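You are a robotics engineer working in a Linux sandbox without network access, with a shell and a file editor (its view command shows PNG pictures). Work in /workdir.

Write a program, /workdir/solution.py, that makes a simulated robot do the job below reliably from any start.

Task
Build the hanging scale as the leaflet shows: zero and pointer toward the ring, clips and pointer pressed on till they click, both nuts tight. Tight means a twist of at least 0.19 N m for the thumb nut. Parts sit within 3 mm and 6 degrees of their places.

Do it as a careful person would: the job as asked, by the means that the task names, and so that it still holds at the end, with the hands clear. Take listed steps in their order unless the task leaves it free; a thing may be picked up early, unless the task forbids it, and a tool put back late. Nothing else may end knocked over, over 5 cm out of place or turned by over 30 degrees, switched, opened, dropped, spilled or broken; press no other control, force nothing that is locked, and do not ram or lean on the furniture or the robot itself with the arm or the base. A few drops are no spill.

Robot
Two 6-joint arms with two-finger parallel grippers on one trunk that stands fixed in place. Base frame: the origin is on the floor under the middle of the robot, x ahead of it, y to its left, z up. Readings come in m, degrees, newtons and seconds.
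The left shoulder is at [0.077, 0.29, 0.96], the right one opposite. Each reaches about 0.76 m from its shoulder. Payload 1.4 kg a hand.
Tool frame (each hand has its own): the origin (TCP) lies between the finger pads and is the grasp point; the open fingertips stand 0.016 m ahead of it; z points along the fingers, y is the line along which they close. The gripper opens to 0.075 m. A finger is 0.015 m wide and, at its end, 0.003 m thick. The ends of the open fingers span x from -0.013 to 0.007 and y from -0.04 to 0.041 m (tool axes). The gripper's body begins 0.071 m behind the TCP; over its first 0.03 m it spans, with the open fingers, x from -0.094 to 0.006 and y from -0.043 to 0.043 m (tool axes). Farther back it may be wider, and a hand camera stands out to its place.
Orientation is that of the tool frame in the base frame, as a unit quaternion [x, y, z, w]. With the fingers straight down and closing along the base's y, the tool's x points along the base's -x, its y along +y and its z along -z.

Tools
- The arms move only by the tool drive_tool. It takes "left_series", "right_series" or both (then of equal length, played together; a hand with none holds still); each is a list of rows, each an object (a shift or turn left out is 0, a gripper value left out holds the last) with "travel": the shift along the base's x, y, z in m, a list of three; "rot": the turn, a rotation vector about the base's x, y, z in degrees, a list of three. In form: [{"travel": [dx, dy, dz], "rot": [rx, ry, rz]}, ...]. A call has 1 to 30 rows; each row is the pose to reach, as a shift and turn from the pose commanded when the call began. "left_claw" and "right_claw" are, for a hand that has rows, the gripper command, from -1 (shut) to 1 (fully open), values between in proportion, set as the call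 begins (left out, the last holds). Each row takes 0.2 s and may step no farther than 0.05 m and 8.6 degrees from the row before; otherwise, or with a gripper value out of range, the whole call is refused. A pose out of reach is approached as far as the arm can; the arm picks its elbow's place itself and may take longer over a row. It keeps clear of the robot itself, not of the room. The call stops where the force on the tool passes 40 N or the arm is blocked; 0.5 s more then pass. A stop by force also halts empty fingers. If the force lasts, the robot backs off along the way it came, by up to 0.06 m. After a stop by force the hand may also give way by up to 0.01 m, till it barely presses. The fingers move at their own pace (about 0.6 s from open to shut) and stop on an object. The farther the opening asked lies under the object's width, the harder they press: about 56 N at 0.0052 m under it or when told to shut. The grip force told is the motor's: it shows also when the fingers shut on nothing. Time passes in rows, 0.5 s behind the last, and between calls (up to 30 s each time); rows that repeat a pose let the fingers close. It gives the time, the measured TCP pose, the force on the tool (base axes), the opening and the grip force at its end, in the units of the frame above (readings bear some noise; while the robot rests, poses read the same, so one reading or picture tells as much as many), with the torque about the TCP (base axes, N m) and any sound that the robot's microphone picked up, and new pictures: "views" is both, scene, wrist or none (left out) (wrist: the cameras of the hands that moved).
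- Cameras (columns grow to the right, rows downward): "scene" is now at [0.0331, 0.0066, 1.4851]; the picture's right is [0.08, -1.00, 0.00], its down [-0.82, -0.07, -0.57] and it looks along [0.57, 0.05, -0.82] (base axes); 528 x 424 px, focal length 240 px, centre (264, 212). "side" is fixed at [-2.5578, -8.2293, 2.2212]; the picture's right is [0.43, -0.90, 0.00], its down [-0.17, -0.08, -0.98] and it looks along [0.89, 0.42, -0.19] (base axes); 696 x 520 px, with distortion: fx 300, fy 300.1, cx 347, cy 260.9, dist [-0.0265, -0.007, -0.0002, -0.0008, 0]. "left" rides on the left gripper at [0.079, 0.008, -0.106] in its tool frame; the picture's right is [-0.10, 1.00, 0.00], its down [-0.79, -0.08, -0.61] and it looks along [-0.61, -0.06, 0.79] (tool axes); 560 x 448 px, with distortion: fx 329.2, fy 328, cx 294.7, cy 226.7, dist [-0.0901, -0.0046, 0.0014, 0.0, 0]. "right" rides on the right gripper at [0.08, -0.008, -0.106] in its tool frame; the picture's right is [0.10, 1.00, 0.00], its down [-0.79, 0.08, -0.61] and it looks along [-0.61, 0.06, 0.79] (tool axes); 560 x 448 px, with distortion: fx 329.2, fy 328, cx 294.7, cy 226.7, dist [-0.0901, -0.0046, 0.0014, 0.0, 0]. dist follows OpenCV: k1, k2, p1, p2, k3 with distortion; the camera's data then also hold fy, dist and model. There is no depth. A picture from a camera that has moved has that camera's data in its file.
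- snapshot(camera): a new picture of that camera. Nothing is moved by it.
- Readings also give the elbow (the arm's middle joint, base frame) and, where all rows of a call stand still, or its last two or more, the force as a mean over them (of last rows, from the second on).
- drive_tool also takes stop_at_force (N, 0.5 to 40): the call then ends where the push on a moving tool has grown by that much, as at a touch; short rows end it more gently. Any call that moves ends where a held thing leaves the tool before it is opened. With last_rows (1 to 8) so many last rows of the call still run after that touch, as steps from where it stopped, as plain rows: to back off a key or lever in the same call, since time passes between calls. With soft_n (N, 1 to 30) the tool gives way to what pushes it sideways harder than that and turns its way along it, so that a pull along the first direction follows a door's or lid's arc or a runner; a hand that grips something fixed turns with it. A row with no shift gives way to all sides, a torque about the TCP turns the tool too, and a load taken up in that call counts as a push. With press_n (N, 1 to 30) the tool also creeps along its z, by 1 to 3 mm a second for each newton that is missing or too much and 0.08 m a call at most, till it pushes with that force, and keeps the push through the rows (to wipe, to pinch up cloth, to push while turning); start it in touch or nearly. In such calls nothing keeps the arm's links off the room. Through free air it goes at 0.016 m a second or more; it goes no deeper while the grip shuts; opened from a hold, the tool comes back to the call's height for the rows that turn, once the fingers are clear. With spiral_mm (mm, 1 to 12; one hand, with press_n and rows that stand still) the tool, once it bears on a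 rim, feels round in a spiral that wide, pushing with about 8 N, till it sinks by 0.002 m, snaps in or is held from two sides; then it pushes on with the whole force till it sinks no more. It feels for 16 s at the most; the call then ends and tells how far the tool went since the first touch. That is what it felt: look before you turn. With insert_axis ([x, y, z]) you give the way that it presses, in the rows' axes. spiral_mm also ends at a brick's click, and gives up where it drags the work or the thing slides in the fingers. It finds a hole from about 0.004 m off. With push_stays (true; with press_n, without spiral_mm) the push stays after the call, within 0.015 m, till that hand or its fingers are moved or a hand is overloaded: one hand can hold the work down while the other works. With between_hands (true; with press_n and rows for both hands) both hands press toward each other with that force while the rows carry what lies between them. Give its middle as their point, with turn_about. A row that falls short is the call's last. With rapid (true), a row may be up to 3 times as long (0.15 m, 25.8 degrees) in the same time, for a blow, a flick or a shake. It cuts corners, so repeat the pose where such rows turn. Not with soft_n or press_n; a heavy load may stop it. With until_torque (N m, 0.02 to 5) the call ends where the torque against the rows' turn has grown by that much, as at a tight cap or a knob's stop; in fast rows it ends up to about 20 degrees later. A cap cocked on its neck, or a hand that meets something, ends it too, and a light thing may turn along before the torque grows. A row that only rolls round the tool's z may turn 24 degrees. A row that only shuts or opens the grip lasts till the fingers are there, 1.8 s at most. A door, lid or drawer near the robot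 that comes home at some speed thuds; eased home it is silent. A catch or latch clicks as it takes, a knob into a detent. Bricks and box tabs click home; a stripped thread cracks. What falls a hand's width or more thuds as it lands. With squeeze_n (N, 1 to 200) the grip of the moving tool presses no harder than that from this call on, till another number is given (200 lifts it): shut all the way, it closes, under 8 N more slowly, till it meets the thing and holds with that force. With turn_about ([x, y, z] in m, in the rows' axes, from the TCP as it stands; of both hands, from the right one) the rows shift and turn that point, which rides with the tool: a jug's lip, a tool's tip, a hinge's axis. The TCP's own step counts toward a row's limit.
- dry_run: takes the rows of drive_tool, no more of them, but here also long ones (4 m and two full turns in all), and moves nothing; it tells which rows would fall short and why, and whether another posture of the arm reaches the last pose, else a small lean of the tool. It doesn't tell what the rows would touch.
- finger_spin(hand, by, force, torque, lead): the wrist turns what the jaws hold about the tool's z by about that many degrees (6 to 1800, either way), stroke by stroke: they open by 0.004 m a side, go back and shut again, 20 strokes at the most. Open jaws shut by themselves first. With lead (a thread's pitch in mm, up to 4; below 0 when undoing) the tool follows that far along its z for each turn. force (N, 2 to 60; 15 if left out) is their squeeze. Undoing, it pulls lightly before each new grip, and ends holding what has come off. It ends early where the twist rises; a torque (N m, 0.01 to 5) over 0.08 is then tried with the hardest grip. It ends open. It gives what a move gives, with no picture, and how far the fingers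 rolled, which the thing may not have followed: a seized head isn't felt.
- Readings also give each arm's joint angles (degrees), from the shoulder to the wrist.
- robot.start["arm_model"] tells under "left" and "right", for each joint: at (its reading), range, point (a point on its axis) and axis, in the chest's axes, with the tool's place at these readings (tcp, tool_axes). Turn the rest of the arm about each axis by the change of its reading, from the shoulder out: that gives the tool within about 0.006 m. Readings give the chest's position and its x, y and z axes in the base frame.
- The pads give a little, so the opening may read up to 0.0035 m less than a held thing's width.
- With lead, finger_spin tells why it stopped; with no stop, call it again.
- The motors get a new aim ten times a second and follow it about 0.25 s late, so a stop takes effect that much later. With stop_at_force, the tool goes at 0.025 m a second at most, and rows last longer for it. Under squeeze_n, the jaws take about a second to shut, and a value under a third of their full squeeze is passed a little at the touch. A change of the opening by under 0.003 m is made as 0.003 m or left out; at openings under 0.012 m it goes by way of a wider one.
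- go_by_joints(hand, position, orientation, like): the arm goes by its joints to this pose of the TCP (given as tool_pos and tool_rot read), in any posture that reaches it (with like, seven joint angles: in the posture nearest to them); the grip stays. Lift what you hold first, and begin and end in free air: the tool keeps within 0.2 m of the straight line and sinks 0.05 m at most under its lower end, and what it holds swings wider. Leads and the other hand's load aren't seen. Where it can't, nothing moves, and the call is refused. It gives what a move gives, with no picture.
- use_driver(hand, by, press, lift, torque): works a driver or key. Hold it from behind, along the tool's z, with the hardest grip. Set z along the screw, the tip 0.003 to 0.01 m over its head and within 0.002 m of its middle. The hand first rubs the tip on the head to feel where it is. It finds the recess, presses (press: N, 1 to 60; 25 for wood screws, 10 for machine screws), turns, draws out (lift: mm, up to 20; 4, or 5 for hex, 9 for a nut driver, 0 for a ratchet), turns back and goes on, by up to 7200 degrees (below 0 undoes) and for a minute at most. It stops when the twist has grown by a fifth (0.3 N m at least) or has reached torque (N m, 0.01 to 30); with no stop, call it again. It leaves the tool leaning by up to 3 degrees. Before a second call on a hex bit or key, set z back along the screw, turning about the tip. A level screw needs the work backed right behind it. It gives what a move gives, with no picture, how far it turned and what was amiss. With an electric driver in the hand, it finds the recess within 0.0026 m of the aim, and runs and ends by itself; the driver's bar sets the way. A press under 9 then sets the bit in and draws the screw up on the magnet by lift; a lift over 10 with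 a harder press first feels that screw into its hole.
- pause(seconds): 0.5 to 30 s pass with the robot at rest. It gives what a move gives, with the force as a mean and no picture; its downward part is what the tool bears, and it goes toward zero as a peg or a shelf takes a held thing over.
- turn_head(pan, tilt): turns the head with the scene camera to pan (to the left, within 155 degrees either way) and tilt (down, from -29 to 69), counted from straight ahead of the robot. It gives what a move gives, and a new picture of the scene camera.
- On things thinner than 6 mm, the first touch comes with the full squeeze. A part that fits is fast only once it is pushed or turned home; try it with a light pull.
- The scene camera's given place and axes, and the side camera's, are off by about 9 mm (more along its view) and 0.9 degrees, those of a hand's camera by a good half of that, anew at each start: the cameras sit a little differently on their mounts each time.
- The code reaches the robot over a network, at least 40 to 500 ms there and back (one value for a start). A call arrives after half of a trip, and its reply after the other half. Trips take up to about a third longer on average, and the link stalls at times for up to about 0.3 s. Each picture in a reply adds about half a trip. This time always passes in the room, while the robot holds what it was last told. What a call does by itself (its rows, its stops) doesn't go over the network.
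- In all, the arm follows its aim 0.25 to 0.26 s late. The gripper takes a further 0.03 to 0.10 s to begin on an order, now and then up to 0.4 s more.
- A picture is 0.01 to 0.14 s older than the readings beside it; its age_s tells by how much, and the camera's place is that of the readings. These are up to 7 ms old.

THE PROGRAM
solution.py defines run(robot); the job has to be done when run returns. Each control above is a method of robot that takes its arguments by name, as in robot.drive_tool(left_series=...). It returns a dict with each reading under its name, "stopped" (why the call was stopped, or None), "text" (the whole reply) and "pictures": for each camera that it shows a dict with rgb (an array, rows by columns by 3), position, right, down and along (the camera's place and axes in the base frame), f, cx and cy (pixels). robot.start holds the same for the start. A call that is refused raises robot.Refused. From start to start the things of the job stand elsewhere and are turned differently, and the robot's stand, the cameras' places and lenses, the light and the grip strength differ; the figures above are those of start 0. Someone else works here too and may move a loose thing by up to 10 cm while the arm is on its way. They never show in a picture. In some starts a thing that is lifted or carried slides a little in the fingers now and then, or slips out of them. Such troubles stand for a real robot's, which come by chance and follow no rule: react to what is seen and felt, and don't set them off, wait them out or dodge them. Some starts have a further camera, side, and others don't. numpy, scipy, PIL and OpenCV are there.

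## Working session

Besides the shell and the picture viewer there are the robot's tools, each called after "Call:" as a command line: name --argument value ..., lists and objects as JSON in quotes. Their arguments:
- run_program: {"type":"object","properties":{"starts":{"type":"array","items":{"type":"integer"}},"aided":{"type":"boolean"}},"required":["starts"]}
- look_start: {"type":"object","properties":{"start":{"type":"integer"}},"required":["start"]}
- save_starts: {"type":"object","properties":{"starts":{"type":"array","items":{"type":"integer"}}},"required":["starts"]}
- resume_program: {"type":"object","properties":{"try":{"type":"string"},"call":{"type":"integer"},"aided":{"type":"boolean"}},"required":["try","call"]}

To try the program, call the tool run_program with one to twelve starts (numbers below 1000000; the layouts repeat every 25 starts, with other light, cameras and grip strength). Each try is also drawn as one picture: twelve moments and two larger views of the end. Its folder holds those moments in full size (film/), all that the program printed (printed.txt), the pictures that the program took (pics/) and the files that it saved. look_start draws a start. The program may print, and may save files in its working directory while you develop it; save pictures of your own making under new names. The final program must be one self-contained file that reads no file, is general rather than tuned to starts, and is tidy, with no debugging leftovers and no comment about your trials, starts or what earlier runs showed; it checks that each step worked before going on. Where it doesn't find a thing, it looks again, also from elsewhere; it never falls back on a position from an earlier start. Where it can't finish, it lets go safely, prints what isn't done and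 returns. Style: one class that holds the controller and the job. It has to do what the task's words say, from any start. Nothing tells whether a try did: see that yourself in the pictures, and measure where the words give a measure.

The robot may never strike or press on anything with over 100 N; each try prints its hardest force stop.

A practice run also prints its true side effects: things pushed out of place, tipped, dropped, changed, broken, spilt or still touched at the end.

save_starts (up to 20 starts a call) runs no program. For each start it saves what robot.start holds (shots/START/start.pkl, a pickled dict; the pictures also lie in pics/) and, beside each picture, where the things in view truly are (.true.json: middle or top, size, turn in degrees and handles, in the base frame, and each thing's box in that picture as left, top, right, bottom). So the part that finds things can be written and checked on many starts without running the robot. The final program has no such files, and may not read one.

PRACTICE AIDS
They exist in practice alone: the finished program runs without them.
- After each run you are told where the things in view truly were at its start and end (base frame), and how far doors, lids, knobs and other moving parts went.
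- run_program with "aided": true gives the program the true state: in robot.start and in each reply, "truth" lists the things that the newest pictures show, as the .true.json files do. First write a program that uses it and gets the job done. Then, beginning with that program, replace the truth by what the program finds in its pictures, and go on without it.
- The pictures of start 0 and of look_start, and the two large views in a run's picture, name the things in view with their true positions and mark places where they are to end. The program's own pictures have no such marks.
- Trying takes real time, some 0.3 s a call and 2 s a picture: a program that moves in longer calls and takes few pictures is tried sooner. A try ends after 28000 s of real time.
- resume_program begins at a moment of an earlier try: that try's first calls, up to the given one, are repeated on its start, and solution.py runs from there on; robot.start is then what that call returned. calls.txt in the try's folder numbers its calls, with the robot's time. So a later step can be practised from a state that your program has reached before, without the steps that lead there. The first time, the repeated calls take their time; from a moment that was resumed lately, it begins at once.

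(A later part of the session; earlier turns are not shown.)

```bash
cd /workdir && cat src/p8.py
```

```text
    # ------------------------------------------------------------ fitting the parts

    def fitted(self, kind, index):
        """The part that sits in a seat; None if there is none."""
        return next((t for t in self.all(kind) if t['seat'] is not None and length(gap(t['seat'], SEATS[kind][index])[:2]) < 0.02), None)

    def check_case(self, view, spin=2, felt=False, stud=None):
        """Corrects the case's pose by a view, but not its height once that was felt; most closely at a stud, if given."""
        rise, lean = (0.05, 0.05) if felt else (2, 0.5)
        found = self.see(view, self.case, (3, rise, lean, spin), 8)
        if found['share'] < 0.55:
            found = self.better(view, self.case, found, [self.case['T']], (6, 1.5 * rise, 2 * lean, 2 * spin), 25, 0)
        if found['share'] < 0.64 and spin > 1:
            turned = self.better(view, self.case, found, found['T'] @ turn('z', [5, -5, 10, -10]), (3, rise, lean, 3), 8, 0.08)
            found = turned if turned['count'] > 1.16 * found['count'] else found
        if found['share'] < 0.4 and felt and spin > 1:
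            return self.check_case(view, spin, False, stud)
        if found['share'] < 0.35:
            return False
        self.case['T'] = found['T']
        if stud is not None:
            self.check_stud(view, stud[:3, 3])
        return True

    def check_stud(self, view, stud):
        """Corrects the case's pose by what shows around a stud. A miss across the ear is taken as a turn of the case."""
        T, found = self.case['T'], self.see(view, self.case, (1.5, 0.05, 0.02, 0.02), near=stud)
        if found['share'] < 0.6:
            wide = self.see(view, self.case, (6, 0.05, 0.02, 0.02), 30, near=stud)
            found = wide if wide['share'] > found['share'] + 0.1 else found
        if found['share'] > 0.45:
            x, y, _ = carry(inv(T) @ found['T'], stud)
            self.case['T'] = found['T'] @ frame(stud) @ turn('z', np.degrees(np.arctan(y / x))) @ frame(-stud)

    def offset(self, thing, seat, aside=False):
        """How a held part lies off its seat, by a picture that shows both. Unless it is aside, a wide part hides much of the case."""
        kind, view = thing['kind'], self.look(thing['hand'])
        if not self.check_hold(thing, view):
            raise Mishap(f'the {kind} has slipped')
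        spin, hidden = 0.02 if kind in BULKY and not aside else 2, kind == 'dial' and not aside
        if not self.check_case(view, spin, thing['felt'] or hidden, seat if kind == 'nut' else None) and not hidden or self.near_edge():
            raise Mishap('the case has moved')
        x = gap(self.case['T'] @ seat, self.pose(thing))
        if length(x[3:]) > ASKEW:
            raise Mishap(f'the {kind} is held the wrong way')
        return x

    def approach(self, thing, seat, height):
        """Carries a part to a height over its seat. The dial is first held beside it, so that the case shows well."""
        hand = thing['hand']
        if thing['kind'] == 'dial':
            tools = raised(self.case['T'] @ seat, height + 0.005) @ inv(thing['hold']) @ frame(np.outer((1, -1), (0, 0.06, 0)))
            self.travel(hand, tools[self.strain(hand, tools).argmin()])
            self.offset(thing, seat, True)
        self.travel(hand, raised(self.case['T'] @ seat, height) @ inv(thing['hold']))
        self.aim(thing, seat, height, 1.5 * MM)

    def aim(self, thing, seat, height, close):
        """Brings a held part to a height over its seat."""
        hand, size = thing['hand'], np.abs(POINTS[thing['kind']][:, :2]).max()
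        for _ in range(5):
            x = np.r_[height * UP, 0, 0, 0] - self.offset(thing, seat)
            straight = length(x[3:5]) < 1.2 * DEG and abs(x[5]) * size < 1.5 * close
            if straight and length(x[:2]) < close and abs(x[2]) < 2 * MM:
                break
            goal = frame(x[:3]) @ self.tool(hand) if straight else raised(self.case['T'] @ seat, height) @ inv(thing['hold'])
            self.settle(hand, goal, 0.7 * close, 3)

    def gauge(self, thing, seat):
        """Touches the cover's rim with a held nut, to learn just how high the nut is."""
        rim = rim_by(seat)
        self.travel(thing['hand'], raised(self.case['T'] @ rim, 0.02) @ inv(thing['hold']))
        self.aim(thing, rim, 0.014, 1.5 * MM)
        self.press(thing['hand'], 3, 0.02)
        thing['felt'] = True
        self.reckon(thing, self.pose(thing)[2, 3] - self.offset(thing, rim)[2])
        self.lift(thing['hand'], 0.008)

    def next_try(self, thing, missed, bias=0):
        """The likeliest shift of a seat after its pin was missed at these shifts. A view errs most along its own direction."""
        way = self.sight(thing) * (1, 1, 0) @ self.case['T'][:3, :3]
        spread = np.linalg.inv(np.eye(3) * (1.1 * MM) ** 2 + np.outer(way, way) * (3 * MM) ** 2)
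        off = PROBES + bias * way
        chance = np.exp(-0.5 * (off @ spread * off).sum(1))
        for shift in missed:
            chance *= 1 - 0.6 * np.exp(-(length(PROBES[:, :2] - shift[:2]) / (1.3 * MM)) ** 4)
        return frame(PROBES[chance.argmax()])

    def insert(self, thing, seat):
        """Lowers a held part onto its seat. Where it bears on a pin's top instead, it is aimed anew or felt into place."""
        hand, kind, missed = thing['hand'], thing['kind'], []
        gates = np.array(GATES[kind]) * MM - seat[2, 3]
        top, gate = max(gates[0] + 0.012, 0.072 - seat[2, 3]), gates[0]
        on = gates[-1] * (0.75 if kind == 'pinion' else 0.5)
        for attempt in range(12):
            if attempt % (3 if kind == 'dial' else 12) == 0:
                self.approach(thing, seat, top)
            goal, hover = self.next_try(thing, missed) @ seat, gate + (4 if thing['felt'] else 6) * MM
            self.settle(hand, raised(self.case['T'] @ goal, hover) @ inv(thing['hold']), MM, 2)
            self.aim(thing, goal, hover, 0.6 * MM)
            self.press(hand, 4, hover)
            x = self.offset(thing, seat)
            if attempt % 2 and kind != 'nut' and x[2] > (on if kind == 'pinion' else min(on, 6 * MM)) and length(x[:2]) < 4 * MM:
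                self.press(hand, 7, 0, spiral_mm=3)
                x = self.offset(thing, seat)
            if kind == 'nut' and x[2] < -2.5 * MM:
                raise Mishap('the nut has gone down beside its stud')
            if length(x[:2]) > 5 * MM:
                gate = gates[0]
            elif x[2] < on and length(x[:2]) < 4 * MM:
                return
            else:
                before, gate, thing['felt'] = gate, gates[np.abs(gates - x[2]).argmin()], True
                self.reckon(thing, self.pose(thing)[2, 3] + np.clip(gate - x[2], -3 * MM, 3 * MM) * (kind != 'nut'))
                if gate != before:
                    missed = []
                elif attempt or kind == 'nut':
                    missed += [gap(seat, goal), gap(seat, inv(self.case['T']) @ self.pose(thing))]
            self.lift(hand, gate + 4 * MM - x[2])
        raise Mishap(f'the {kind} does not go on')

    def cap(self, cover, seat):
        """Sets the cover on: first the ear that is held, with the other one high; then that one is swept over its stud."""
        hand, side, missed = cover['hand'], np.sign(inv(cover['hold'])[0, 3]), []
        ears, nudge = frame(np.outer((side, -side), (0.106, 0, 0))), np.eye(4)

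        def hinged(height, pitch, yaw=0):
            held = raised(self.case['T'] @ nudge @ seat, height) @ ears[0] @ turn('z', yaw) @ turn('y', side * pitch) @ ears[1]
            return held @ inv(cover['hold'])

        def misses(aside=False):
            self.offset(cover, seat, aside)
            return gap(self.case['T'] @ seat @ ears, self.pose(cover) @ ears)[:, :3] @ self.case['T'][:3, :3]

        for attempt in range(10):
            self.travel(hand, frame(self.case['T'][:3, 1] * 0.035 * (-1) ** attempt) @ hinged(0.05, 4))
            misses(True)
            nudge = self.next_try(cover, missed, 1.5 * MM)
            self.travel(hand, hinged(0.036, 4))
            for height in (0.032, 0.025, 0.024):
                self.settle(hand, hinged(height, 4), 0.6 * MM, 3)
                if height > 0.024:
                    misses()
            self.press(hand, 4, 0.012)
            near = misses()[0]
            if near[2] < 0.012 and length(near[:2]) < 5 * MM:
                nudge = frame(near * (1, 1, 0))
                self.settle(hand, hinged(0.007, 4), MM, 2)
                u = np.linspace(0, 1, 48)
                self.drive(hand, [hinged(0.007, pitch, yaw) for pitch, yaw in zip(4 - 4.5 * u, 2 * np.sin(6 * np.pi * u))])
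                self.ease(hand, self.lower(hand, hinged(0, -0.5), 2 * MM), 2 * MM)
                near, far = misses()
                if near[2] < 5 * MM and far[2] < 9 * MM and length(far[:2]) < 8 * MM:
                    return
            else:
                missed += [nudge[:3, 3], near]
            self.lift(hand, 0.032 - near[2])
        raise Mishap('the cover does not go on')

    def snap(self, thing):
        """Presses a part home till it is heard to click."""
        for force in (10, 18, 26, 26):
            if 'snap' in self.heard or 'click' in self.heard:
                break
            self.bear(thing['hand'], [self.tool(thing['hand'])] * 4, thing['hold'][:3, 3], -force * UP)
        if 'snap' not in self.heard and 'click' not in self.heard:
            raise Mishap(f"the {thing['kind']} does not click")

    def touch_rim(self, hand, seat, stroke):
        """Touches the cover's rim with shut fingers, well beside the nut that they turn, to learn just how high it is for this arm."""
        shifts = frame((turn('z', [30, -30]) @ rim_by(seat))[:, :3, 3] - seat[:3, 3] - GRIP * UP)
        tools = (shifts @ stroke[:, None]).reshape(-1, 4, 4)
        tool = tools[(self.strain(hand, self.case['T'] @ tools) + 0.1 * np.arange(len(tools))).argmin()]
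        self.travel(hand, raised(self.case['T'] @ tool, 0.035), SHUT)
        if not self.check_case(self.look(hand)):
            raise Mishap('the case has moved')
        self.settle(hand, raised(self.case['T'] @ tool, 0.01), MM, 2)
        self.press(hand, 3, 0.015)
        rise = gap(self.case['T'] @ tool, self.tool(hand))[2] + MM / 2
        if abs(rise) > 10 * MM:
            raise Mishap("the cover's rim is not where it was seen")
        self.case['T'] = raised(self.case['T'], rise)

    def tighten(self, index):
        """Runs a nut down its stud stroke by stroke till it is snug, then slowly turns it tight."""
        nut, seat, snug, tight = self.fitted('nut', index), SEATS['nut'][index], 0, False
        cost = np.minimum(*self.spinning(index, np.array([self.case['T'], self.site])) + np.reshape((0, 5), (2, 1, 1, 1)))
        if np.isinf(cost.min()):
            raise RuntimeError('a nut is out of reach')
        k, span, first = np.unravel_index(cost.argmin(), cost.shape)
        hand, poses = HANDS[k], seat @ np.roll(SPINS, -first, 0)[:STROKES[span] + 1]
        self.make_way(hand)
        self.touch_rim(hand, seat, poses)
        self.travel(hand, raised(self.case['T'] @ poses[0], 0.03), WIDE)
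        places, pull = [], np.zeros(3)
        for stroke in range(120):
            if not self.check_case(self.look(hand), 2, True, seat) or self.near_edge():
                break
            places.append((self.case['T'] @ seat)[:3, 3] * (1, 1, 0))
            if stroke:  # a stroke tends to drag the scale along, so the next one pulls against that
                pull = pull - 0.6 * (places[-1] - places[-2]) - 0.12 * (places[-1] - places[0])
                pull *= 0.012 / max(length(pull), 0.012)
            else:
                self.settle(hand, raised(self.case['T'] @ poses[0], 0.018), MM, 2)
            self.settle(hand, self.case['T'] @ poses[0], MM, 2)
            self.grip(hand, 0)
            if self.opening(hand) < 0.02:
                break
            path = self.case['T'] @ (seat @ turn('z', -np.arange(1.5, 16, 1.5)) @ inv(seat) @ poses[0] if snug else poses[1:])
            path[:, :3, 3] += np.outer(np.linspace(0, not snug, len(path) + 1)[1:], pull)
            resisted = not self.drive(hand, path, until_torque=TWISTS[snug])
            turned = -gap(self.case['T'] @ poses[0], self.tool(hand))[5]
            nut['seat'] = raised(seat, max(nut['seat'][2, 3] - seat[2, 3] - PITCH * turned / (2 * np.pi), -THREAD))
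            if snug and resisted:
                tight = True
                break
            back = self.case['T'] @ poses[max(round(turned / (7.5 * DEG)), 0)::-1]
            back[:, :3, 3] += np.outer(np.linspace(1, 0, len(back)), gap(back[0], self.tool(hand))[:3] * (1, 1, 0)) + 6 * MM * UP
            self.drive(hand, [self.tool(hand), self.tool(hand), back[0], *back], WIDE, 5)
            snug = (snug + 1) % len(TWISTS) if snug or resisted else 0
        seat = raised(seat, -THREAD) if tight else nut['seat']
        nut.update(hand=hand, hold=inv(self.tool(hand)) @ self.pose(nut), seat=None)
        self.release(nut, seat, tight)
        if not tight:
            raise Mishap('a nut is not tight')

    def seat_of(self, kind, index):
        """Where a part is to go in the case. A spring goes by the pins of the two bars as they truly lie."""
        seat = SEATS[kind][index]
        if kind == 'spring':
            a, b = [carry(self.all(bar)[0]['seat'], (seat[0, 3], 0, 0)) for bar in ('hook bar', 'hanger')]
            seat = frame((*(a + b)[:2] / 2, seat[2, 3])) @ turn('z', np.degrees(np.arctan2(a[0] - b[0], b[1] - a[1])))
        return seat

    def release(self, thing, seat, fast=False):
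        """Lets a part go and looks, from several sides if need be, whether it sits in its place. Gives its heading's error.

        A part that was felt or heard to be fast counts as in place in any case."""
        hand, kind = thing['hand'], thing['kind']
        self.let_go(thing)
        thing['T'] = self.case['T'] @ seat
        for again in range(4):
            view = self.glance(middle(kind, thing['T']), close_range(kind)) if again else self.look(hand)
            if view and self.check_case(view, stud=seat if kind == 'nut' else None):
                found = self.see(view, thing, (1.5, 0.3, 0.05, 2 if kind != 'cover' else 0.3), 6, self.case['T'] @ seat)
                x = gap(self.case['T'] @ seat, found['T'])
                if found['share'] > 0.5 and length(x[:2]) < 2.4 * MM and (found['headed'] or kind != 'dial'):
                    thing['seat'], self.views = inv(self.case['T']) @ found['T'] if kind in PLAYING else seat, []
                    return x[5] / DEG
            elif again:
                self.seek_case()
                thing['T'] = self.case['T'] @ seat
        if not fast:
            self.seek(thing)
            x = gap(self.case['T'] @ seat, thing['T'])
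            if kind != 'nut' or length(x[:2]) > 6 * MM or length(x[3:5]) > 12 * DEG:
                raise Mishap(f'the {kind} is not in its place')
        thing['seat'], self.views = seat, []
        return 0

    def straighten(self, thing, hand, grasp, seat):
        """Takes hold of a part on its pin again and turns it true."""
        kind = thing['kind']
        G, width = self.grasps[kind]['tool'][grasp], self.grasps[kind]['width'][grasp]
        self.make_way(hand)
        self.travel(hand, raised(self.pose(thing) @ G, 0.03), width + 8 * MM)
        for height in (0.016, 0.012):
            self.check_case(self.look(hand))
            self.settle(hand, raised(self.pose(thing) @ G, height), 0.7 * MM, 3)
        self.lower(hand, self.pose(thing) @ G, 0)
        self.grip(hand, 0)
        thing.update(hand=hand, hold=inv(self.tool(hand)) @ self.pose(thing), seat=None, share=0.8, depth=0)
        for _ in range(2):
            error, axis = self.offset(thing, seat)[5] / DEG, frame(self.pose(thing)[:3, 3])
            self.settle(hand, axis @ turn('z', -error) @ inv(axis) @ self.tool(hand), 0.6 * MM, 2)

    def fit_part(self, kind, index):
        if np.isinf(self.seating(kind, index, self.case['T'][None]).min()):
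            self.move_case([(kind, index)])
        final = self.seating(kind, index, self.case['T'][None])[0]
        thing = min((t for t in self.loose() if t['kind'] == kind), key=lambda t: self.route(t, final.min(0))[0])
        self.fetch(thing, final.min(0))
        hand, grasp, self.heard = thing['hand'], thing['grasp'], ''
        seat = alike(kind, self.seat_of(kind, index))[final[:, HANDS.index(hand), grasp].argmin()]
        if kind == 'nut':
            self.gauge(thing, seat)
        (self.cap if kind == 'cover' else self.insert)(thing, seat)
        if kind in CLICKING:
            self.snap(thing)
        error = self.release(thing, seat, kind in CLICKING)
        for _ in range(3):
            if abs(error) > SKEW.get(kind, 180):
                self.straighten(thing, hand, grasp, seat)
                error = self.release(thing, seat, kind in CLICKING)
        if kind in SKEW and abs(error) > 5:
            raise RuntimeError(f'the {kind} does not sit straight')

    # ------------------------------------------------------------ the job

    def do_step(self, kind, index):
        self.draw_back()
        if not self.fitted(kind, index):
            self.fit_part(kind, index)
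        if kind == 'nut':
            self.tighten(index)

    def empty_hands(self):
        """Puts down what the hands hold. What has fallen out of them is looked for."""
        for hand in HANDS:
            if self.now[hand + '_finger_force'] > 10 and not any(t['hand'] == hand for t in self.things):  # it grips a fitted part
                self.grip(hand, self.opening(hand) + 0.016)
                self.lift(hand, 0.04)
        for thing in [t for t in self.things if t['hand']]:
            hand, kind = thing['hand'], thing['kind']
            stuck = not self.slide_to(hand, raised(self.tool(hand), 0.03), 0.004, stop_at_force=25)
            if stuck or self.opening(hand) < 0.7 * MM:
                self.let_go(thing)
                thing['T'] = raised(thing['T'], self.ground([thing])[cells(thing['T'][:2, 3])] - thing['T'][2, 3])
                self.seek(thing)
            elif kind == 'case':
                self.put(thing, self.site)
            else:
                k, grasp = HANDS.index(hand), thing['grasp']
                goals, costs = min(self.stopovers(kind, self.terrain()), key=lambda stop: stop[1][:, k, grasp].min())
                self.put(thing, goals[costs[:, k, grasp].argmin()])
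            self.shun(thing, thing['grasp'])

    def persist(self, step, *arguments):
        """Does a step; after a mishap, gets things back in order and tries again."""
        for attempt in range(6):
            try:
                if attempt:
                    self.empty_hands()
                    self.seek_case()
                return step(*arguments)
            except Mishap as mishap:
                print(f'Trying again: {mishap}.')
        raise RuntimeError('a step failed again and again')

    def build(self):
        left = list(ORDER)
        try:
            self.survey()
            self.persist(self.move_case, ORDER)
            while left:
                self.persist(self.do_step, *left[0])
                left.pop(0)
            print('The scale is built.')
        except (RuntimeError, Mishap, self.robot.Refused) as trouble:
            print(f'Stopped, as {trouble}. Not fitted:', ', '.join(kind for kind, _ in left))
        for step in (self.empty_hands, lambda: self.park('left'), lambda: self.park('right')):
            try:
                step()
            except (RuntimeError, Mishap, self.robot.Refused) as trouble:
                print(f'While clearing the hands, {trouble}.')
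```

```bash
cd /workdir && awk '/> insert dial/{f=1} f' runs/070_start214/log.txt | sed 's/  */ /g' | cut -c1-200 | head -150
```

```text
> insert dial [call 675]
 see #677 r dial 0.95 811 [ 0.4 -0.6 -0.3 0. -0.1 0. ]
 see #677 r case 0.74 346 [ 0.2 3.3 -2.4 -0.5 0. -0.6]
 offset #677 [-16.7 -59. 41.6 0.5 -0.1 0.7] true [-17.2 -57.9 41.5 0. 0. ]
 see #679 r dial 0.95 813 [-0. -0. -0.2 0. 0.1 -0.1]
 see #679 r case 0.47 74 [ 0.4 0.9 0. 0. -0. 0. ]
 see #679 r case 0.47 74 [ 0.4 0.9 0. 0. -0. 0. ]
 offset #679 [ 0.2 -1.9 29.6 0. 0. -0. ] true [ 0. 0. 28.5 0. 0. ]
 see #681 r dial 0.95 810 [-0. 0. -0.4 -0.1 -0. -0. ]
 see #681 r case 0.45 99 [-0.2 1. 0. 0. -0. -0. ]
 see #681 r case 0.45 99 [-0.2 1. 0. 0. -0. -0. ]
 offset #681 [ 0.5 -0.9 20.3 -0. 0.1 0.1] true [ 0.5 0.9 19.5 0. 0. ]
 see #685 r dial 0.94 808 [ 0. -0.2 -0.2 -0. 0.1 0.1]
 see #685 r case 0.45 94 [-0.1 0.3 0. 0. -0. -0. ]
 see #685 r case 0.45 93 [-0.1 0.3 0. 0. -0. -0. ]
 offset #685 [ 0.4 0. 21. 0. 0. 0.1] true [ 0.1 2.2 20.5 0. 0. ]
 call 686 drive_tool {'press_n': 4} r [ 496.7 -226.6 801.2] F [-3.7 -1.4 5.6] w 25.4 57.0 
 see #687 r dial 0.93 794 [-0. -0.3 -0.3 0.6 0. -0.2]
 see #687 r case 0.66 352 [-1.2 -0.7 -0. -0. 0. 0. ]
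 offset #687 [-0.8 1.5 3.5 0.2 0.9 -0.1] true [-1.3 1.8 3.5 -1. 1. ]
< insert None
 grip w 43.5
 see #690 r case 0.64 422 [ 0.4 -1. 1.8 0.7 -0.5 0.6]
 see #690 r dial 0.65 459 [ 2.6 -0.7 2.1 0.7 -0.5 0.5]
 see #692 r case 0.79 467 [ 1.8 -0.6 -0.6 0.5 -0.8 0.3]
 see #692 r dial 0.93 533 [ 2.4 -0.9 2.2 1.1 -1.3 0.4]
 see #694 r case 0.57 423 [-0.6 0.7 0.6 -0.9 0.6 -0.8]
 see #694 r case 0.51 398 [-0.6 1.1 0.9 -1. 0.4 5.1]
 see #694 r case 0.49 356 [-0.5 1.1 0.7 -0.9 0.5 -4.5]
 see #694 r case 0.47 366 [-0.6 1.1 0.8 -0.9 0.5 8.8]
 see #694 r case 0.5 354 [-0.6 1.2 0.8 -0.9 0.5 -9.9]
 see #694 r dial 0.49 286 [ 4.7 -0.8 1.7 0.2 -0.7 -2. ]
 see #696 r case 0.49 365 [ 1.5 -1.9 -0.9 -0.5 -0.1 -0.1]
 see #696 r case 0.55 397 [ 0.8 -3.6 -0.4 -0.4 1. 1.2]
 see #696 r case 0.44 321 [ 0.8 -3.7 -0.5 -0.5 1. 6.9]
 see #696 r case 0.42 295 [ 0.2 -4.3 -1.1 -0.1 0.6 -4.3]
 see #696 r case 0.39 283 [ 0.8 -3.7 -0.5 -0.4 1.1 10.9]
 see #696 r case 0.49 329 [ 0.7 -4. -0.4 -0.8 0.6 -9.2]
 see #696 r dial 0.41 278 [ 4.6 -2.4 2.2 -0.2 0.3 2. ]
> seek dial [call 696]
> seek_case [call 732]
 see #734 r case 0.31 492 [-3.2 0.7 -1.1 1.1 -0.3 -1. ]
 see #734 r case 0.25 385 [-2.7 1. -0.4 -0. -0.1 7.1]
 see #734 r case 0.27 424 [-2.8 0.4 -0.1 -0.2 0. -5.6]
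 see #734 r case 0.32 512 [-3. 0.9 -1. 1.2 -0.4 -1. ]
 see #734 r case 0.19 270 [ -9.6 12.4 -17.8 -4.1 1.6 1.8]
 see #734 r case 0.19 329 [ 0.5 -20.4 8.7 -0.5 1.5 1.3]
 see #734 r case 0.25 406 [-3.6 1.6 -2. 1.1 -0. 3.3]
 see #734 r case 0.19 269 [ -2.1 11.6 -18.5 -2.6 0.5 2.9]
 see #734 r case 0.2 343 [ 1.9 -17.6 9.3 -0.5 0.9 1.9]
 see #734 r case 0.33 517 [-2.9 1.1 -0.9 1.4 -0.5 -1. ]
 see #734 r case 0.2 281 [ -1.2 12.8 -18.7 -2.4 -0.8 -3. ]
 see #734 r case 0.15 254 [ -9.4 -11.8 17.3 4.4 -2.6 -2.2]
 see #734 r case 0.32 510 [-3. 1. -1. 1.3 -0.5 -1. ]
 see #734 r case 0.28 426 [-2.4 2.1 -0.6 1.8 -0.8 5.2]
 see #734 r case 0.25 406 [-3.1 1. -1.1 1.1 -0.3 -7.1]
 see #734 r case 0.27 402 [-2.6 2.7 -0.8 2. -0.8 13. ]
 see #734 r case 0.27 418 [ -2.8 2.4 -1.4 1.5 -0.1 -15.2]
 see #734 r case 0.24 367 [-2.7 0.8 -0.2 1.7 -0.7 23.9]
 see #734 r case 0.27 407 [ -2.1 3.4 -1.3 1.9 -0.7 -25.1]
 see #734 r case 0.32 510 [-3. 1. -1. 1.3 -0.5 -1. ]
 see #734 r case 0.28 426 [-2.4 2.1 -0.6 1.8 -0.8 5.2]
 see #734 r case 0.25 406 [-3.1 1. -1.1 1.1 -0.3 -7.1]
 see #736 r case 0.36 444 [-2.5 2.2 0.2 0.4 -0.2 -0.5]
 see #736 r case 0.29 347 [-1.1 1.3 0.2 0.9 -0.8 6.3]
 see #736 r case 0.26 320 [-2.3 1.4 -0.5 0.3 -0.1 -6.2]
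 see #736 r case 0.36 447 [-2.6 2.2 0.3 0.4 -0.2 -0.5]
 see #736 r case 0.35 442 [-2.6 2.2 0.2 0.4 -0.2 -0.5]
 see #736 r case 0.26 326 [ 1.7 -1.7 -3.9 1.6 -0.3 1.3]
 see #736 r case 0.23 267 [ 4.9 -0.9 -11.2 2.7 2.1 -1.1]
 see #736 r case 0.28 342 [ 1.1 -3.4 -4.4 -0.6 0.4 -2.3]
 see #736 r case 0.19 220 [ 19.1 -4.6 -20.9 4.4 1.6 1.5]
 see #736 r case 0.35 440 [-2.6 2.2 0.2 0.4 -0.2 -0.5]
 see #736 r case 0.15 198 [-22.8 8.5 19.5 -0.5 -3. -2. ]
 see #736 r case 0.35 430 [-2.2 1.8 -0. 0.5 -0.2 -0.4]
 see #736 r case 0.36 454 [-2.7 2.3 0.4 0.5 -0.3 -0.4]
 see #736 r case 0.28 345 [-1.1 1.4 0.1 0.8 -0.8 6.2]
 see #736 r case 0.27 323 [ 0.1 0.7 -0.4 0.6 -1.2 -7.3]
 see #736 r case 0.29 357 [-1.3 2.3 0.4 0.6 -0.7 14.8]
 see #736 r case 0.26 308 [ -3.3 4.2 2.1 0.8 -0.9 -12.9]
 see #736 r case 0.26 330 [-2. 2.9 0.9 0.8 -0.5 22.9]
 see #736 r case 0.26 305 [ -3.8 4.1 1.8 0.3 -0.6 -25.1]
 see #736 r case 0.35 445 [-2.6 2.2 0.2 0.4 -0.2 -0.5]
 see #736 r case 0.28 343 [-1. 1.3 0. 0.8 -0.8 6.1]
 see #736 r case 0.28 335 [-3.2 4.1 1.7 0.7 -0.8 -8.5]
 see #738 r case 0.38 523 [-0.4 0.4 0.8 0.6 -0.7 -0.8]
 see #738 r case 0.27 376 [-1.4 -0.3 2.5 -0.9 0.1 6.8]
 see #738 r case 0.33 464 [-0.6 -0.6 0.3 -2.4 -0.8 -3.7]
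 see #738 r case 0.38 523 [-0.1 0.5 0.8 0.6 -0.8 -0.9]
 see #738 r case 0.37 512 [-1.6 -0.2 1.5 0.4 -0.2 -0.8]
 see #738 r case 0.39 537 [ 0.2 0.7 0.8 0.7 -1.1 -0.8]
 see #738 r case 0.35 484 [-1.3 0.1 0.2 0.2 0.1 -0.5]
 see #738 r case 0.3 398 [ 4.1 3.9 -8.6 -0.1 -0.4 0.2]
 see #738 r case 0.37 506 [-1.3 -0.1 1.4 0.4 -0.3 -0.8]
 see #738 r case 0.38 538 [-0.5 0.1 3.8 0.9 -1.8 -0.4]
 see #738 r case 0.38 516 [-0.6 0.4 1. 0.6 -0.6 -0.8]
 see #738 r case 0.21 309 [-21.4 -1.9 20.4 1.5 2.5 0.4]
 see #738 r case 0.38 518 [-0.2 0.5 0.8 0.6 -0.8 -0.9]
 see #738 r case 0.3 419 [-1.3 0.4 2. 0.7 -0.6 4.4]
 see #738 r case 0.28 390 [-2.4 -0.9 2.3 -1.2 -0.2 -4. ]
 see #738 r case 0.27 371 [-0.1 0.1 1.5 0.4 -0.9 12.7]
 see #738 r case 0.29 406 [ -0.6 -0.6 1. -2.1 -1. -18. ]
 see #738 r case 0.25 353 [-3.1 -1.1 3. -0.4 1.4 22. ]
 see #738 r case 0.28 388 [ -2.3 -0.8 2.1 -3. -0. -28. ]
 see #738 r case 0.38 518 [-0.2 0.5 0.8 0.6 -0.8 -0.9]
 see #738 r case 0.3 419 [-1.3 0.4 2. 0.7 -0.6 4.4]
 see #738 r case 0.28 390 [-2.4 -0.9 2.3 -1.2 -0.2 -4. ]
 see #740 r case 0.36 556 [-0.2 2.6 -0.6 0.2 -1.1 -0.4]
 see #740 r case 0.28 449 [-0.5 2.6 -1. 0.5 1.4 6.8]
 see #740 r case 0.28 438 [-0.6 2.5 -1.1 0.1 1.4 -5.4]
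 see #740 r case 0.36 562 [-0.1 2.5 -0.6 0.2 -1.2 -0.4]
 see #740 r case 0.33 512 [-1.1 3.5 0.5 0.5 -0.7 -0.9]
 see #740 r case 0.23 347 [ 14.7 -3.2 -18.1 -0. -2.4 1.5]
 see #740 r case 0.22 353 [ 0.4 2.9 -8. 1.9 2.1 -2.2]
 see #740 r case 0.32 499 [-0.5 3. 0. 0.6 0.9 -1.4]
 see #740 r case 0.21 309 [ 3. -8.8 -11.4 2.4 4. -0.6]
 see #740 r case 0.35 546 [-0.2 2.6 -0.6 0.2 -1.1 -0.4]
 see #740 r case 0.18 296 [-4. 20.2 20.3 3.4 -2.6 3.2]
 see #740 r case 0.23 401 [ 0. 6.3 -4.3 3.9 -1. 1.1]
 see #740 r case 0.36 552 [-0.1 2.5 -0.6 0.2 -1.2 -0.4]
 see #740 r case 0.3 473 [-0.9 3.7 0.8 0.8 -1. 6.1]
 see #740 r case 0.3 465 [-0.4 3.3 0.2 0.6 -1.3 -6.8]
 see #740 r case 0.3 456 [-0.9 3.9 1.1 0.9 -0.9 13.6]
 see #740 r case 0.3 465 [ -0.6 3.7 0.8 0.5 -1.3 -15.6]
 see #740 r case 0.27 429 [-1.3 4.3 1.9 1.1 -0.7 23.4]
 see #740 r case 0.26 419 [ -0.8 3.6 0.5 0.4 -1.2 -24.7]
 see #740 r case 0.36 552 [-0.1 2.5 -0.6 0.2 -1.2 -0.4]
 see #740 r case 0.3 473 [-0.9 3.7 0.8 0.8 -1. 6.1]
 see #740 r case 0.3 465 [-0.4 3.3 0.2 0.6 -1.3 -6.8]
 see #742 r case 0.34 567 [-0.7 0.6 0.5 0.7 -0.4 -0.6]
 see #742 r case 0.27 463 [-1.1 0.4 0.3 0.7 0.2 7.9]
 see #742 r case 0.29 474 [-0.4 1. 0.3 1.1 -0.8 -7.1]
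 see #742 r case 0.35 568 [-0.7 0.6 0.5 0.7 -0.4 -0.6]
 see #742 r case 0.19 319 [-7.1 8.6 -9. -1.4 0.2 0.6]
 see #742 r case 0.1 179 [ -7.1 -37.1 -4.3 0.3 1.2 1.7]
 see #742 r case 0.35 572 [-0.7 0.6 0.5 0.7 -0.4 -0.6]
 see #742 r case 0.2 338 [-5. 4.2 -9.3 -0.4 1.8 1. ]
 see #742 r case 0.12 212 [ 11. -11.2 3.4 4.3 -0.2 0.2]
 see #742 r case 0.35 567 [-0.7 0.6 0.5 0.7 -0.4 -0.6]
 see #742 r case 0.18 307 [ -3.3 14.7 -12.2 1.1 -0.5 -1. ]
 see #742 r case 0.12 184 [-21.8 -48.6 -15.2 -2.9 -1.9 -0.2]
 see #742 r case 0.35 569 [-0.7 0.6 0.5 0.7 -0.4 -0.6]
 see #742 r case 0.28 472 [-0.8 0.7 0.2 0.9 -0.1 7.6]
 see #742 r case 0.29 473 [-0.4 1. 0.3 1.1 -0.8 -7.2]
 see #742 r case 0.27 469 [-0.6 1.1 -0.1 1.3 -0.3 12.8]
 see #742 r case 0.29 479 [ -0.5 1.1 0.1 1. -0.6 -16.9]
 see #742 r case 0.25 437 [-0.3 1.2 -0. 1.5 -0.8 24.1]
 see #742 r case 0.27 455 [ -0.3 0.9 0.4 0.8 -0.9 -26.3]
 see #742 r case 0.34 564 [-0.7 0.6 0.5 0.8 -0.4 -0.7]
 see #742 r case 0.29 476 [-0.7 0.7 0.3 0.9 -0.3 7.3]
```

```bash
cd /workdir && cat src/p5.py; sed -n '/def see(/,/def calibrate/p' src/p4.py
```

```text
    # ------------------------------------------------------------ searching the bench

    def on_bench(self, point, margin):
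        inward = cv2.pointPolygonTest(self.edge, (float(point[0]), float(point[1])), True)
        return inward > margin and not self.tall[cells(point[:2])]

    def chart(self, view):
        """Notes what a view shows of the bench: its top, its edge, the leaflet on it, and what has been in sight."""
        p = carry(inv(self.camera(view)), np.c_[CHART.reshape(-1, 2), np.full(CHART[..., 0].size, self.bench)])
        shown = inside(view, p) & (length(p) < (0.65 if view['hand'] else 2))
        if self.scenery(view):
            shown[shown] = ~np.isin(cast(self.scenery(view), unit(p[shown]))[2], [MATERIALS.index('hand'), MATERIALS.index('blue')])
        shown, uv = cv2.erode(shown.reshape(CHART.shape[:2]).astype(np.uint8), disc(1)), project(view, p).reshape(CHART.shape)
        for material, count in self.counts.items():
            count += shown * sample(coloured(view, material).astype(np.float32), uv)
        self.unseen &= ~((shown > 0) & (length(p) < 0.5).reshape(shown.shape))
        green, brown, pale = self.counts.values()
        top = cv2.morphologyEx(np.uint8(green > 0.5 + 2 * (brown + pale)), cv2.MORPH_OPEN, disc(2))
        if top.any():
            self.edge = cv2.convexHull(np.float32(CHART[top > 0]))
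            self.top = cv2.fillConvexPoly(0 * top, cv2.convexHull(cv2.findNonZero(top)), 1) > 0
        tall, white = 0 * top, cv2.morphologyEx(np.uint8(self.top & (pale > 0.5 + green)), cv2.MORPH_CLOSE, disc(2))
        for patch in cv2.findContours(cv2.morphologyEx(white, cv2.MORPH_OPEN, disc(4)), cv2.RETR_EXTERNAL, cv2.CHAIN_APPROX_SIMPLE)[0]:
            if cv2.contourArea(cv2.convexHull(patch)) * (4 * CELL) ** 2 > 0.03:
                cv2.fillConvexPoly(tall, cv2.convexHull(patch), 1)
        self.tall = cv2.resize(tall, MAP_SIZE[::-1], interpolation=cv2.INTER_NEAREST) > 0

    def signs(self, view, material, without):
        """+1 where a view shows a material, -1 where it doesn't, 0 where the fingers or known things of that colour are."""
        mask = coloured(view, material)
        signs, scene = np.where(mask, 1, -1).astype(np.float32), self.scenery(view, without)
        if scene:
            pixels = sparse_pixels(view)
            _, _, met, body = cast(scene, rays_at(view, pixels))
            like = [MATERIALS.index(m) for m in ([*GREYS, 'glass'] if material in GREYS else [material]) + ['hand']]
            known = (np.isin(met, like) & (body >= 0)).reshape(pixels.shape[:2]).astype(np.uint8)
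            signs[cv2.resize(cv2.dilate(known, disc(1)), mask.shape[::-1], interpolation=cv2.INTER_NEAREST) > 0] = 0
        return signs

    def inland(self, view):
        """For each pixel, how far from the bench's edge it looks; 0 beyond that, where the floor may pass for a dull part."""
        C, pixels = self.camera(view), sparse_pixels(view)
        rays = rays_at(view, pixels) @ C[:3, :3].T
        points = C[:3, 3] + rays * (self.bench - C[2, 3]) / np.minimum(rays[:, 2:], -0.01)
        return cv2.resize(self.inward()[square(points)].reshape(pixels.shape[:2]), view['rgb'].shape[1::-1])

    def spot(self, view, kind, ground, without=()):
        """Likely parts of a kind in a view, best first: a score and possible poses. ground: the heights they may lie on."""
        material = MATERIALS[SHAPES[kind][0]['material']]
        signs, depth = self.signs(view, material, without), self.inland(view) if material in DULL else 1
        signs *= depth > 0
        blobs = cv2.morphologyEx(np.uint8((signs > 0) & (depth > 0.012)), cv2.MORPH_OPEN, disc(1))
        _, _, boxes, centres = cv2.connectedComponentsWithStats(blobs)
        C, poses, found = self.camera(view), rests(kind, 15 if kind in ROUND else 90 if kind == 'dial' else 7.5), []
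        to_camera, feet = inv(C), FLESH[kind] if kind == 'bridge' else (POINTS[kind] + MIDDLE[kind]) / 2

        def laid(i, pixel, floor):
            ray = C[:3, :3] @ rays_at(view, pixel)[0]
            point = C[:3, 3] + ray * (floor + middle(kind, poses[i])[2] - C[2, 3]) / min(ray[2], -0.05)
            return frame((*point[:2], floor)) @ poses[i]

        def support(i, pixel, floor):
            for _ in range(2):
                floor = np.percentile(ground[cells(carry(laid(i, pixel, floor), feet)[:, :2])], 95 if kind == 'bridge' else 70)
            return floor

        for (x, y, w, h, area), centre in zip(boxes[1:], centres[1:]):
            if area < 30:
                continue
            hollow = kind == 'cover'  # a ring's match overshoots while its distance is wrong, so it gets shorter steps
            centre = np.array([x + w / 2, y + h / 2]) if hollow else centre
            floor = support(0, centre, self.bench)
            place = middle(kind, laid(0, centre, floor))
            if view['hand'] and length(place - C[:3, 3]) > 0.6 or not self.on_bench(place, -0.012) or self.reaches(place[:2]).min() > 0.88:
                continue
            if not 0.4 < area / max((stencil(view, kind, to_camera @ laid(0, centre, floor))[0] > 0).sum(), 1) < 4:
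                continue
            tried, size = [(0, centre, i) for i in range(len(poses))], max(w, h)
            for part, keep in [(5, 24), (8, 12), (8, 12), (12, 8), (20, 4)] if hollow else [(3, 12 if size > 100 else 6), (8, 4), (20, 4)]:
                matches = [match(view, signs, kind, to_camera @ laid(i, pixel, floor), size // part + 4) for _, pixel, i in tried]
                tried = [(score, at + 0.45 * hollow * (pixel - at), i) for (score, at), (_, pixel, i) in zip(matches, tried)]
                tried.sort(key=lambda t: -t[0])
                tried = [t for n, t in enumerate(tried) if n < keep or kind in ROUND and t[2] < 2]
            if tried[0][0] > 0.4:
                near = [t for t in tried if t[0] > tried[0][0] - 0.2] if kind in ROUND else tried[:1]
                found.append((tried[0][0], [laid(i, pixel, support(i, pixel, floor)) for _, pixel, i in near]))
        return sorted(found, key=lambda f: -f[0])

    def ground(self, without=()):
        """The heights of what loose parts may lie on."""
        return self.terrain(self.loose() + [self.case] * (self.site is None) + list(without), 0)

    def confirm(self, view, thing, poses, ground):
        """The best fit of a part that lies about in one of these poses, flat on the bench or on something else."""
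        kind, fits = thing['kind'], []
        for T in poses:
            heights = ground[cells(carry(T, MIDDLE[kind] + 1.3 * (POINTS[kind] - MIDDLE[kind]))[:, :2])]
            even = np.ptp(heights) < MM or kind == 'board'
            fits.append(self.see(view, thing, (4, 2, 1.5, 5) if even else (5, 5, 12, 8), 6, T))
            if not even and kind not in ROUND and fits[-1]['share'] < 0.8:
                fits.append(self.see(view, thing, (6, 3, 4, 8), 12, propped(kind, T, ground)))
        found = max(fits, key=lambda found: found['count'] * (2 - 1 / max(found['share'], 0.1)) + 5 * (found['T'][2, 2] > 0.9))
        return found if found['headed'] or kind not in HEADINGS else dict(found, share=0)

    def detect(self, kind, view, expected):
        """Adds the missing parts of a kind that a view shows clearly. Gives the places that are worth a closer look."""
        ground, hints = self.ground(), []
        for score, poses in self.spot(view, kind, ground):
            place = middle(kind, poses[0])
            near = length(place - self.camera(view)[:3, 3]) < close_range(kind) + (0.06 if kind in ROUND else 0.1)
            if score > 0.5 and near and len(self.all(kind)) < KIT[kind] and not self.known(kind, place, 0.014):
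                found = self.confirm(view, dict(kind=kind), poses, ground)
                if found['share'] > 0.5 and score + found['share'] > (1.2 if length(place - expected) < 0.04 else 1.4):
                    self.add(kind, found['T'])
            hints.append((score, place))
        return hints

    def known(self, kind, point, radius):
        return any(length(point - middle(kind, self.pose(t))) < radius for t in self.all(kind))

    def glance(self, point, distance):
        """A view of a point on the bench by the nearer hand, from a new side; None if it is out of sight."""
        hand = min(HANDS, key=lambda hand: length(point - self.root[hand]))
        before = [view for view in self.views if length(view.get('target', 9) - point) < 0.05]
        view = self.look_at(hand, point, distance, before, 5)
        self.unseen &= length(CHART - point[:2]) > 0.04
        if view:
            self.views.append(dict(view, target=point))
            self.chart(self.views[-1])
            return self.views[-1]

    def blind_spot(self):
        """The middle of the largest patch of the bench in reach that hasn't been in sight, and how large it is (0 to 1)."""
        reach = np.min([length(CHART - self.root[hand][:2]) for hand in HANDS], 0) < 0.77
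        blind = self.unseen & self.top & reach & ~self.tall[cells(CHART)]
        amount = cv2.GaussianBlur(np.float32(blind), (0, 0), 11) * cv2.erode(np.uint8(blind), disc(1))
        return np.r_[CHART.reshape(-1, 2)[amount.argmax()], self.bench], amount.max()

    def find(self, kind, expected=np.zeros(3)):
        """Looks about till all parts of a kind are known: first where something like them showed, then where nothing has."""
        views, hints, tried, rounds = list(self.views), [], [], 0
        while len(self.all(kind)) < KIT[kind]:
            hints = [(score, p) for score, p in hints if not self.known(kind, p, 0.03)
                     and sum(length(p - q) < 0.03 for q in tried) < 1 + (score > 0.7) + rounds]
            (score, hint), (point, amount) = max(hints, key=lambda h: h[0], default=(0, None)), self.blind_spot()
            if score > 0.8 or not views and hints and (score > 0.55 or amount < 0.1):
                views.append(self.glance(hint, close_range(kind)))
                tried.append(hint)
            elif not views and amount > 0.01:
                views.append(self.glance(point, 0.27))
            elif not views and self.site is not None and not self.level():
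                self.add(kind, frame((*self.case['T'][:2, 3], self.bench)) @ rests(kind, 90)[0])
                raise Mishap(f'the {kind} seems to lie under the case')
            elif not views and rounds < 2:
                rounds, self.unseen[:] = rounds + 1, True
                if self.site is not None:
                    self.seek_case()
            elif not views:
                raise RuntimeError(f'no {kind} found')
            view = views.pop() if views else None
            hints += self.detect(kind, view, expected) if view else []

    def find_case(self):
        """Finds the case in its cradle roughly, with the head's camera or else with a hand's."""
        ground = np.full(MAP_SIZE, self.bench + CRADLE)
        for pan, tilt, y in ((0, 50, None), (0, 42, None), (0, 0, 0.1), (0, 0, -0.1), (25, 48, None), (-25, 48, None), (0, 0, 0.3)):
            if y is None:
                self.call('turn_head', pan=pan, tilt=tilt)
                view = self.look(None)
                self.chart(view)
            else:
                view = self.glance(np.array([0.58, y, self.bench]), 0.38)
            found = self.spot(view, 'case', ground) if view else []
            if found and found[0][0] > 0.6:
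                self.add('case', found[0][1][0])
                self.add('cradle', None)['seat'] = frame(-CRADLE * UP)
                return
        raise RuntimeError('no case found')

    def measure_arm(self, hand, count):
        """Looks at the case from several postures of an arm and calibrates by them."""
        views = []
        for distance in (0.3, 0.22, 0.34, 0.25) * 3:
            view = self.look_at(hand, carry(self.case['T'], (0, 0, 0.03)), distance, views, 4)
            if view is None:
                continue
            views.append(view)
            found = self.see(view, self.case, (8, 8, 2, 2), 25)
            for spin in (0, 7, -7, 0) if sum(s['hand'] == hand for s in self.sightings) < 2 else ():
                again = self.see(view, self.case, (25, 25, 6, 8), 60, found['T'] @ turn('z', spin))
                found = max(found, again, key=lambda found: found['share'])
            if found['share'] > 0.55 and found['count'] > 200:
                self.note_case(view, found)
                self.calibrate()
                count -= 1
            if count == 0:
                break
        return views

    def face_case(self, views):
        """Tells the ring's side of the case from the hook's by its two pins, which stand at unlike distances."""
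        votes = np.zeros(2)
        for view in views:
            seen = self.see(view, self.case, (3, 3, 1, 1), 6)['seen']
            for k, T in enumerate(seen @ turn('z', [0, 180])):
                rest = [(SHAPES['case'][:4] + SHAPES['case'][6:], T)] + self.scenery(view, [self.case])
                votes[k] += fit(view, SHAPES['case'][4:6], T, doubt(T, 0.3, 0.3, 0.1, 0.1), rest, (2,), spacing=1.0)['count']
        if votes[1] > votes[0]:
            self.marks[-1]['place'][2] += np.pi
            for sighting in self.sightings:
                sighting['seen'] = sighting['seen'] @ turn('z', 180)
            self.calibrate()

    def place_board(self):
        """Lays the board flat on the bench, and places it by the pinion if that stands on its pin: its ends seldom both show."""
        board, foot = self.all('board')[0], self.all('pinion')[0]['T'][:3, 3]
        poses = frame((*board['T'][:2, 3], self.bench)) @ turn('z', heading(board['T']) + np.array([0, 180]))
        board['T'] = min(poses, key=lambda T: length(carry(T, PEG) - foot))
        miss = carry(inv(board['T']), foot) - PEG
        if abs(miss[0]) < 0.06 and abs(miss[1]) < 0.015:
            board['T'] = board['T'] @ frame(miss * (1, 1, 0))

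    def note_bare(self):
        """Notes where nothing but the job's things is on the bench."""
        ours = cv2.dilate(np.uint8(self.terrain()[cells(CHART)] > self.bench + MM), disc(4))
        self.bare = cv2.morphologyEx(ours | (self.counts['bench'] > 0.5) | ~self.top, cv2.MORPH_CLOSE, disc(2)) > 0

    def survey(self):
        """Measures the cameras and the arms, and finds every part."""
        for hand in HANDS:
            for lift in (0, 0.03, -0.03, 0.06):
                self.park(hand, lift)
                if self.find_fingers(self.look(hand)):
                    break
            else:
                raise RuntimeError(f'the {hand} fingers were not made out')
        self.find_case()
        self.mark_case(CRADLE)
        for hand in HANDS:
            self.views += self.measure_arm(hand, 7)
        if min(sum(s['hand'] == hand for s in self.sightings) for hand in HANDS) < 3:
            raise RuntimeError('the case was not made out')
        self.face_case(self.views)
        self.all('cradle')[0].update(T=raised(self.case['T'], -CRADLE), seat=None)
        for view in self.views:
            self.chart(view)
        while self.blind_spot()[1] > 0.45:
            self.glance(self.blind_spot()[0], 0.36)
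        for kind in KIT:
            self.find(kind)
            if kind == 'pinion':
                self.place_board()
        self.views = []
        self.note_bare()
    def see(self, view, thing, errors, search=0, guess=None, near=None):
        """Fits a thing, or what is near a point of it, to a view; errors is what doubt() takes. Finds a pose in the base frame."""
        kind, C, T = thing['kind'], self.camera(view), self.pose(thing) if guess is None else guess
        seated = [t for t in self.things if t['seat'] is not None] if kind == 'case' else []
        solids = SHAPES[kind] + [s for t in seated for s in moved(SHAPES[t['kind']], t['seat'])]
        others = self.scenery(view, [thing] + seated)
        if near is not None:
            others.append(([s for s in solids if length(s['centre'] - near) > 0.035], inv(C) @ T))
            solids = [s for s in solids if length(s['centre'] - near) <= 0.035]
        found = fit(view, solids, inv(C) @ T, doubt(T, *errors), others, (8, 5, 3, 2) if search > 10 else (4, 3, 2), search)
        headed = HEADINGS[kind](view, found['T']) if kind == 'clip' or kind in HEADINGS and errors[3] >= 2 else None
        if headed is not None and headed is not found['T']:
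            turned = fit(view, solids, headed, doubt(T, 1, errors[1] / 2, errors[2] / 2, 2), others, (4, 3, 2))
            found = found if kind == 'cover' and turned['share'] < found['share'] - 0.02 else turned
        return dict(found, seen=found['T'], T=C @ found['T'], headed=headed is not None)

    def better(self, view, thing, found, guesses, errors, search, margin):
        """The best of the fits from these guesses, if it beats the one found before by a margin; else that one."""
        return max([found] + [self.see(view, thing, errors, search, guess) for guess in guesses],
                   key=lambda f: f['share'] + margin * (f is found))

    def vantages(self, hand, target, distance):
        """Tool poses from which a hand's camera sees a point, and their costs."""
        tools = self.facing(hand, target) @ LOOKS
        tools[:, :3, 3] = target - tools[:, :3, :3] @ (self.mount[hand][:3, 3] + distance * SIGHT)
        cost = self.strain(hand, tools) + 6 * (1 + (tools[:, :3, :3] @ SIGHT)[:, 2])
        tools, cost = tools[np.isfinite(cost)], cost[np.isfinite(cost)]
        free = clearance(cv2.dilate(self.terrain(), disc(12)), tools, gripper_points(SHUT)) > 0.02
        return tools[free], cost[free]

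    def look_at(self, hand, target, distance, unlike=(), novelty=1.5):
        """A view of a point with shut fingers, from a posture unlike those of the given views; None if there is none."""
        tools, cost = self.vantages(hand, np.array(target), distance)
        if not len(tools):
            return None
        earlier = [self.angles(hand, view['reading']) for view in unlike if view['hand'] == hand]
        if earlier:
            q = arm_angles(self.root[hand], tools)[0]
            cost = cost - novelty * length((q[:, None] - earlier) * (2, 2, 2, 2, 2, 1)).min(1)
        self.make_way(hand)
        self.travel(hand, tools[cost.argmin()], SHUT)
        return self.look(hand)

    # ------------------------------------------------------------ learning the errors of the arms and cameras

    def find_fingers(self, view):
        """Tells from the open fingers how a hand's camera truly sits."""
        hand = view['hand']
        given = self.given_mount[hand]
        A = np.kron(np.eye(2), given[:3, :3])
        A[:3, 3:] = np.cross(given[:3, 3], given[:3, :3].T).T
        spread = A @ np.diag(np.square([0.004, 0.004, 0.005, 0.006, 0.006, 0.006])) @ A.T
        found = max((fit(view, view['fingers'], inv(given), spread, (), (10, 6, 4, 3, 2), 40, frame(UP * z) @ inv(given))
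                     for z in (-0.008, 0, 0.008)), key=lambda found: found['share'])
        if found['share'] > 0.65:
            self.finger_fit[hand], self.mount[hand] = found, inv(found['T'])
        return hand in self.finger_fit

    def mark_case(self, height):
        """Begins to use the case, where it stands this high over the bench, as a mark to measure the arms by."""
        self.marks.append(dict(height=height, place=np.r_[self.case['T'][:2, 3], heading(self.case['T']) * DEG]))

    def note_case(self, view, found):
        noise = 4 * found['cov'] + doubt(found['T'], 0.8, 0.8, 0.2, 0.2)
        self.sightings.append(dict(hand=view['hand'], q=self.angles(view['hand'], view['reading']), seen=found['seen'],
                                   weight=np.linalg.inv(np.linalg.cholesky(noise)), mark=len(self.marks) - 1))

    def calibrate(self):
```

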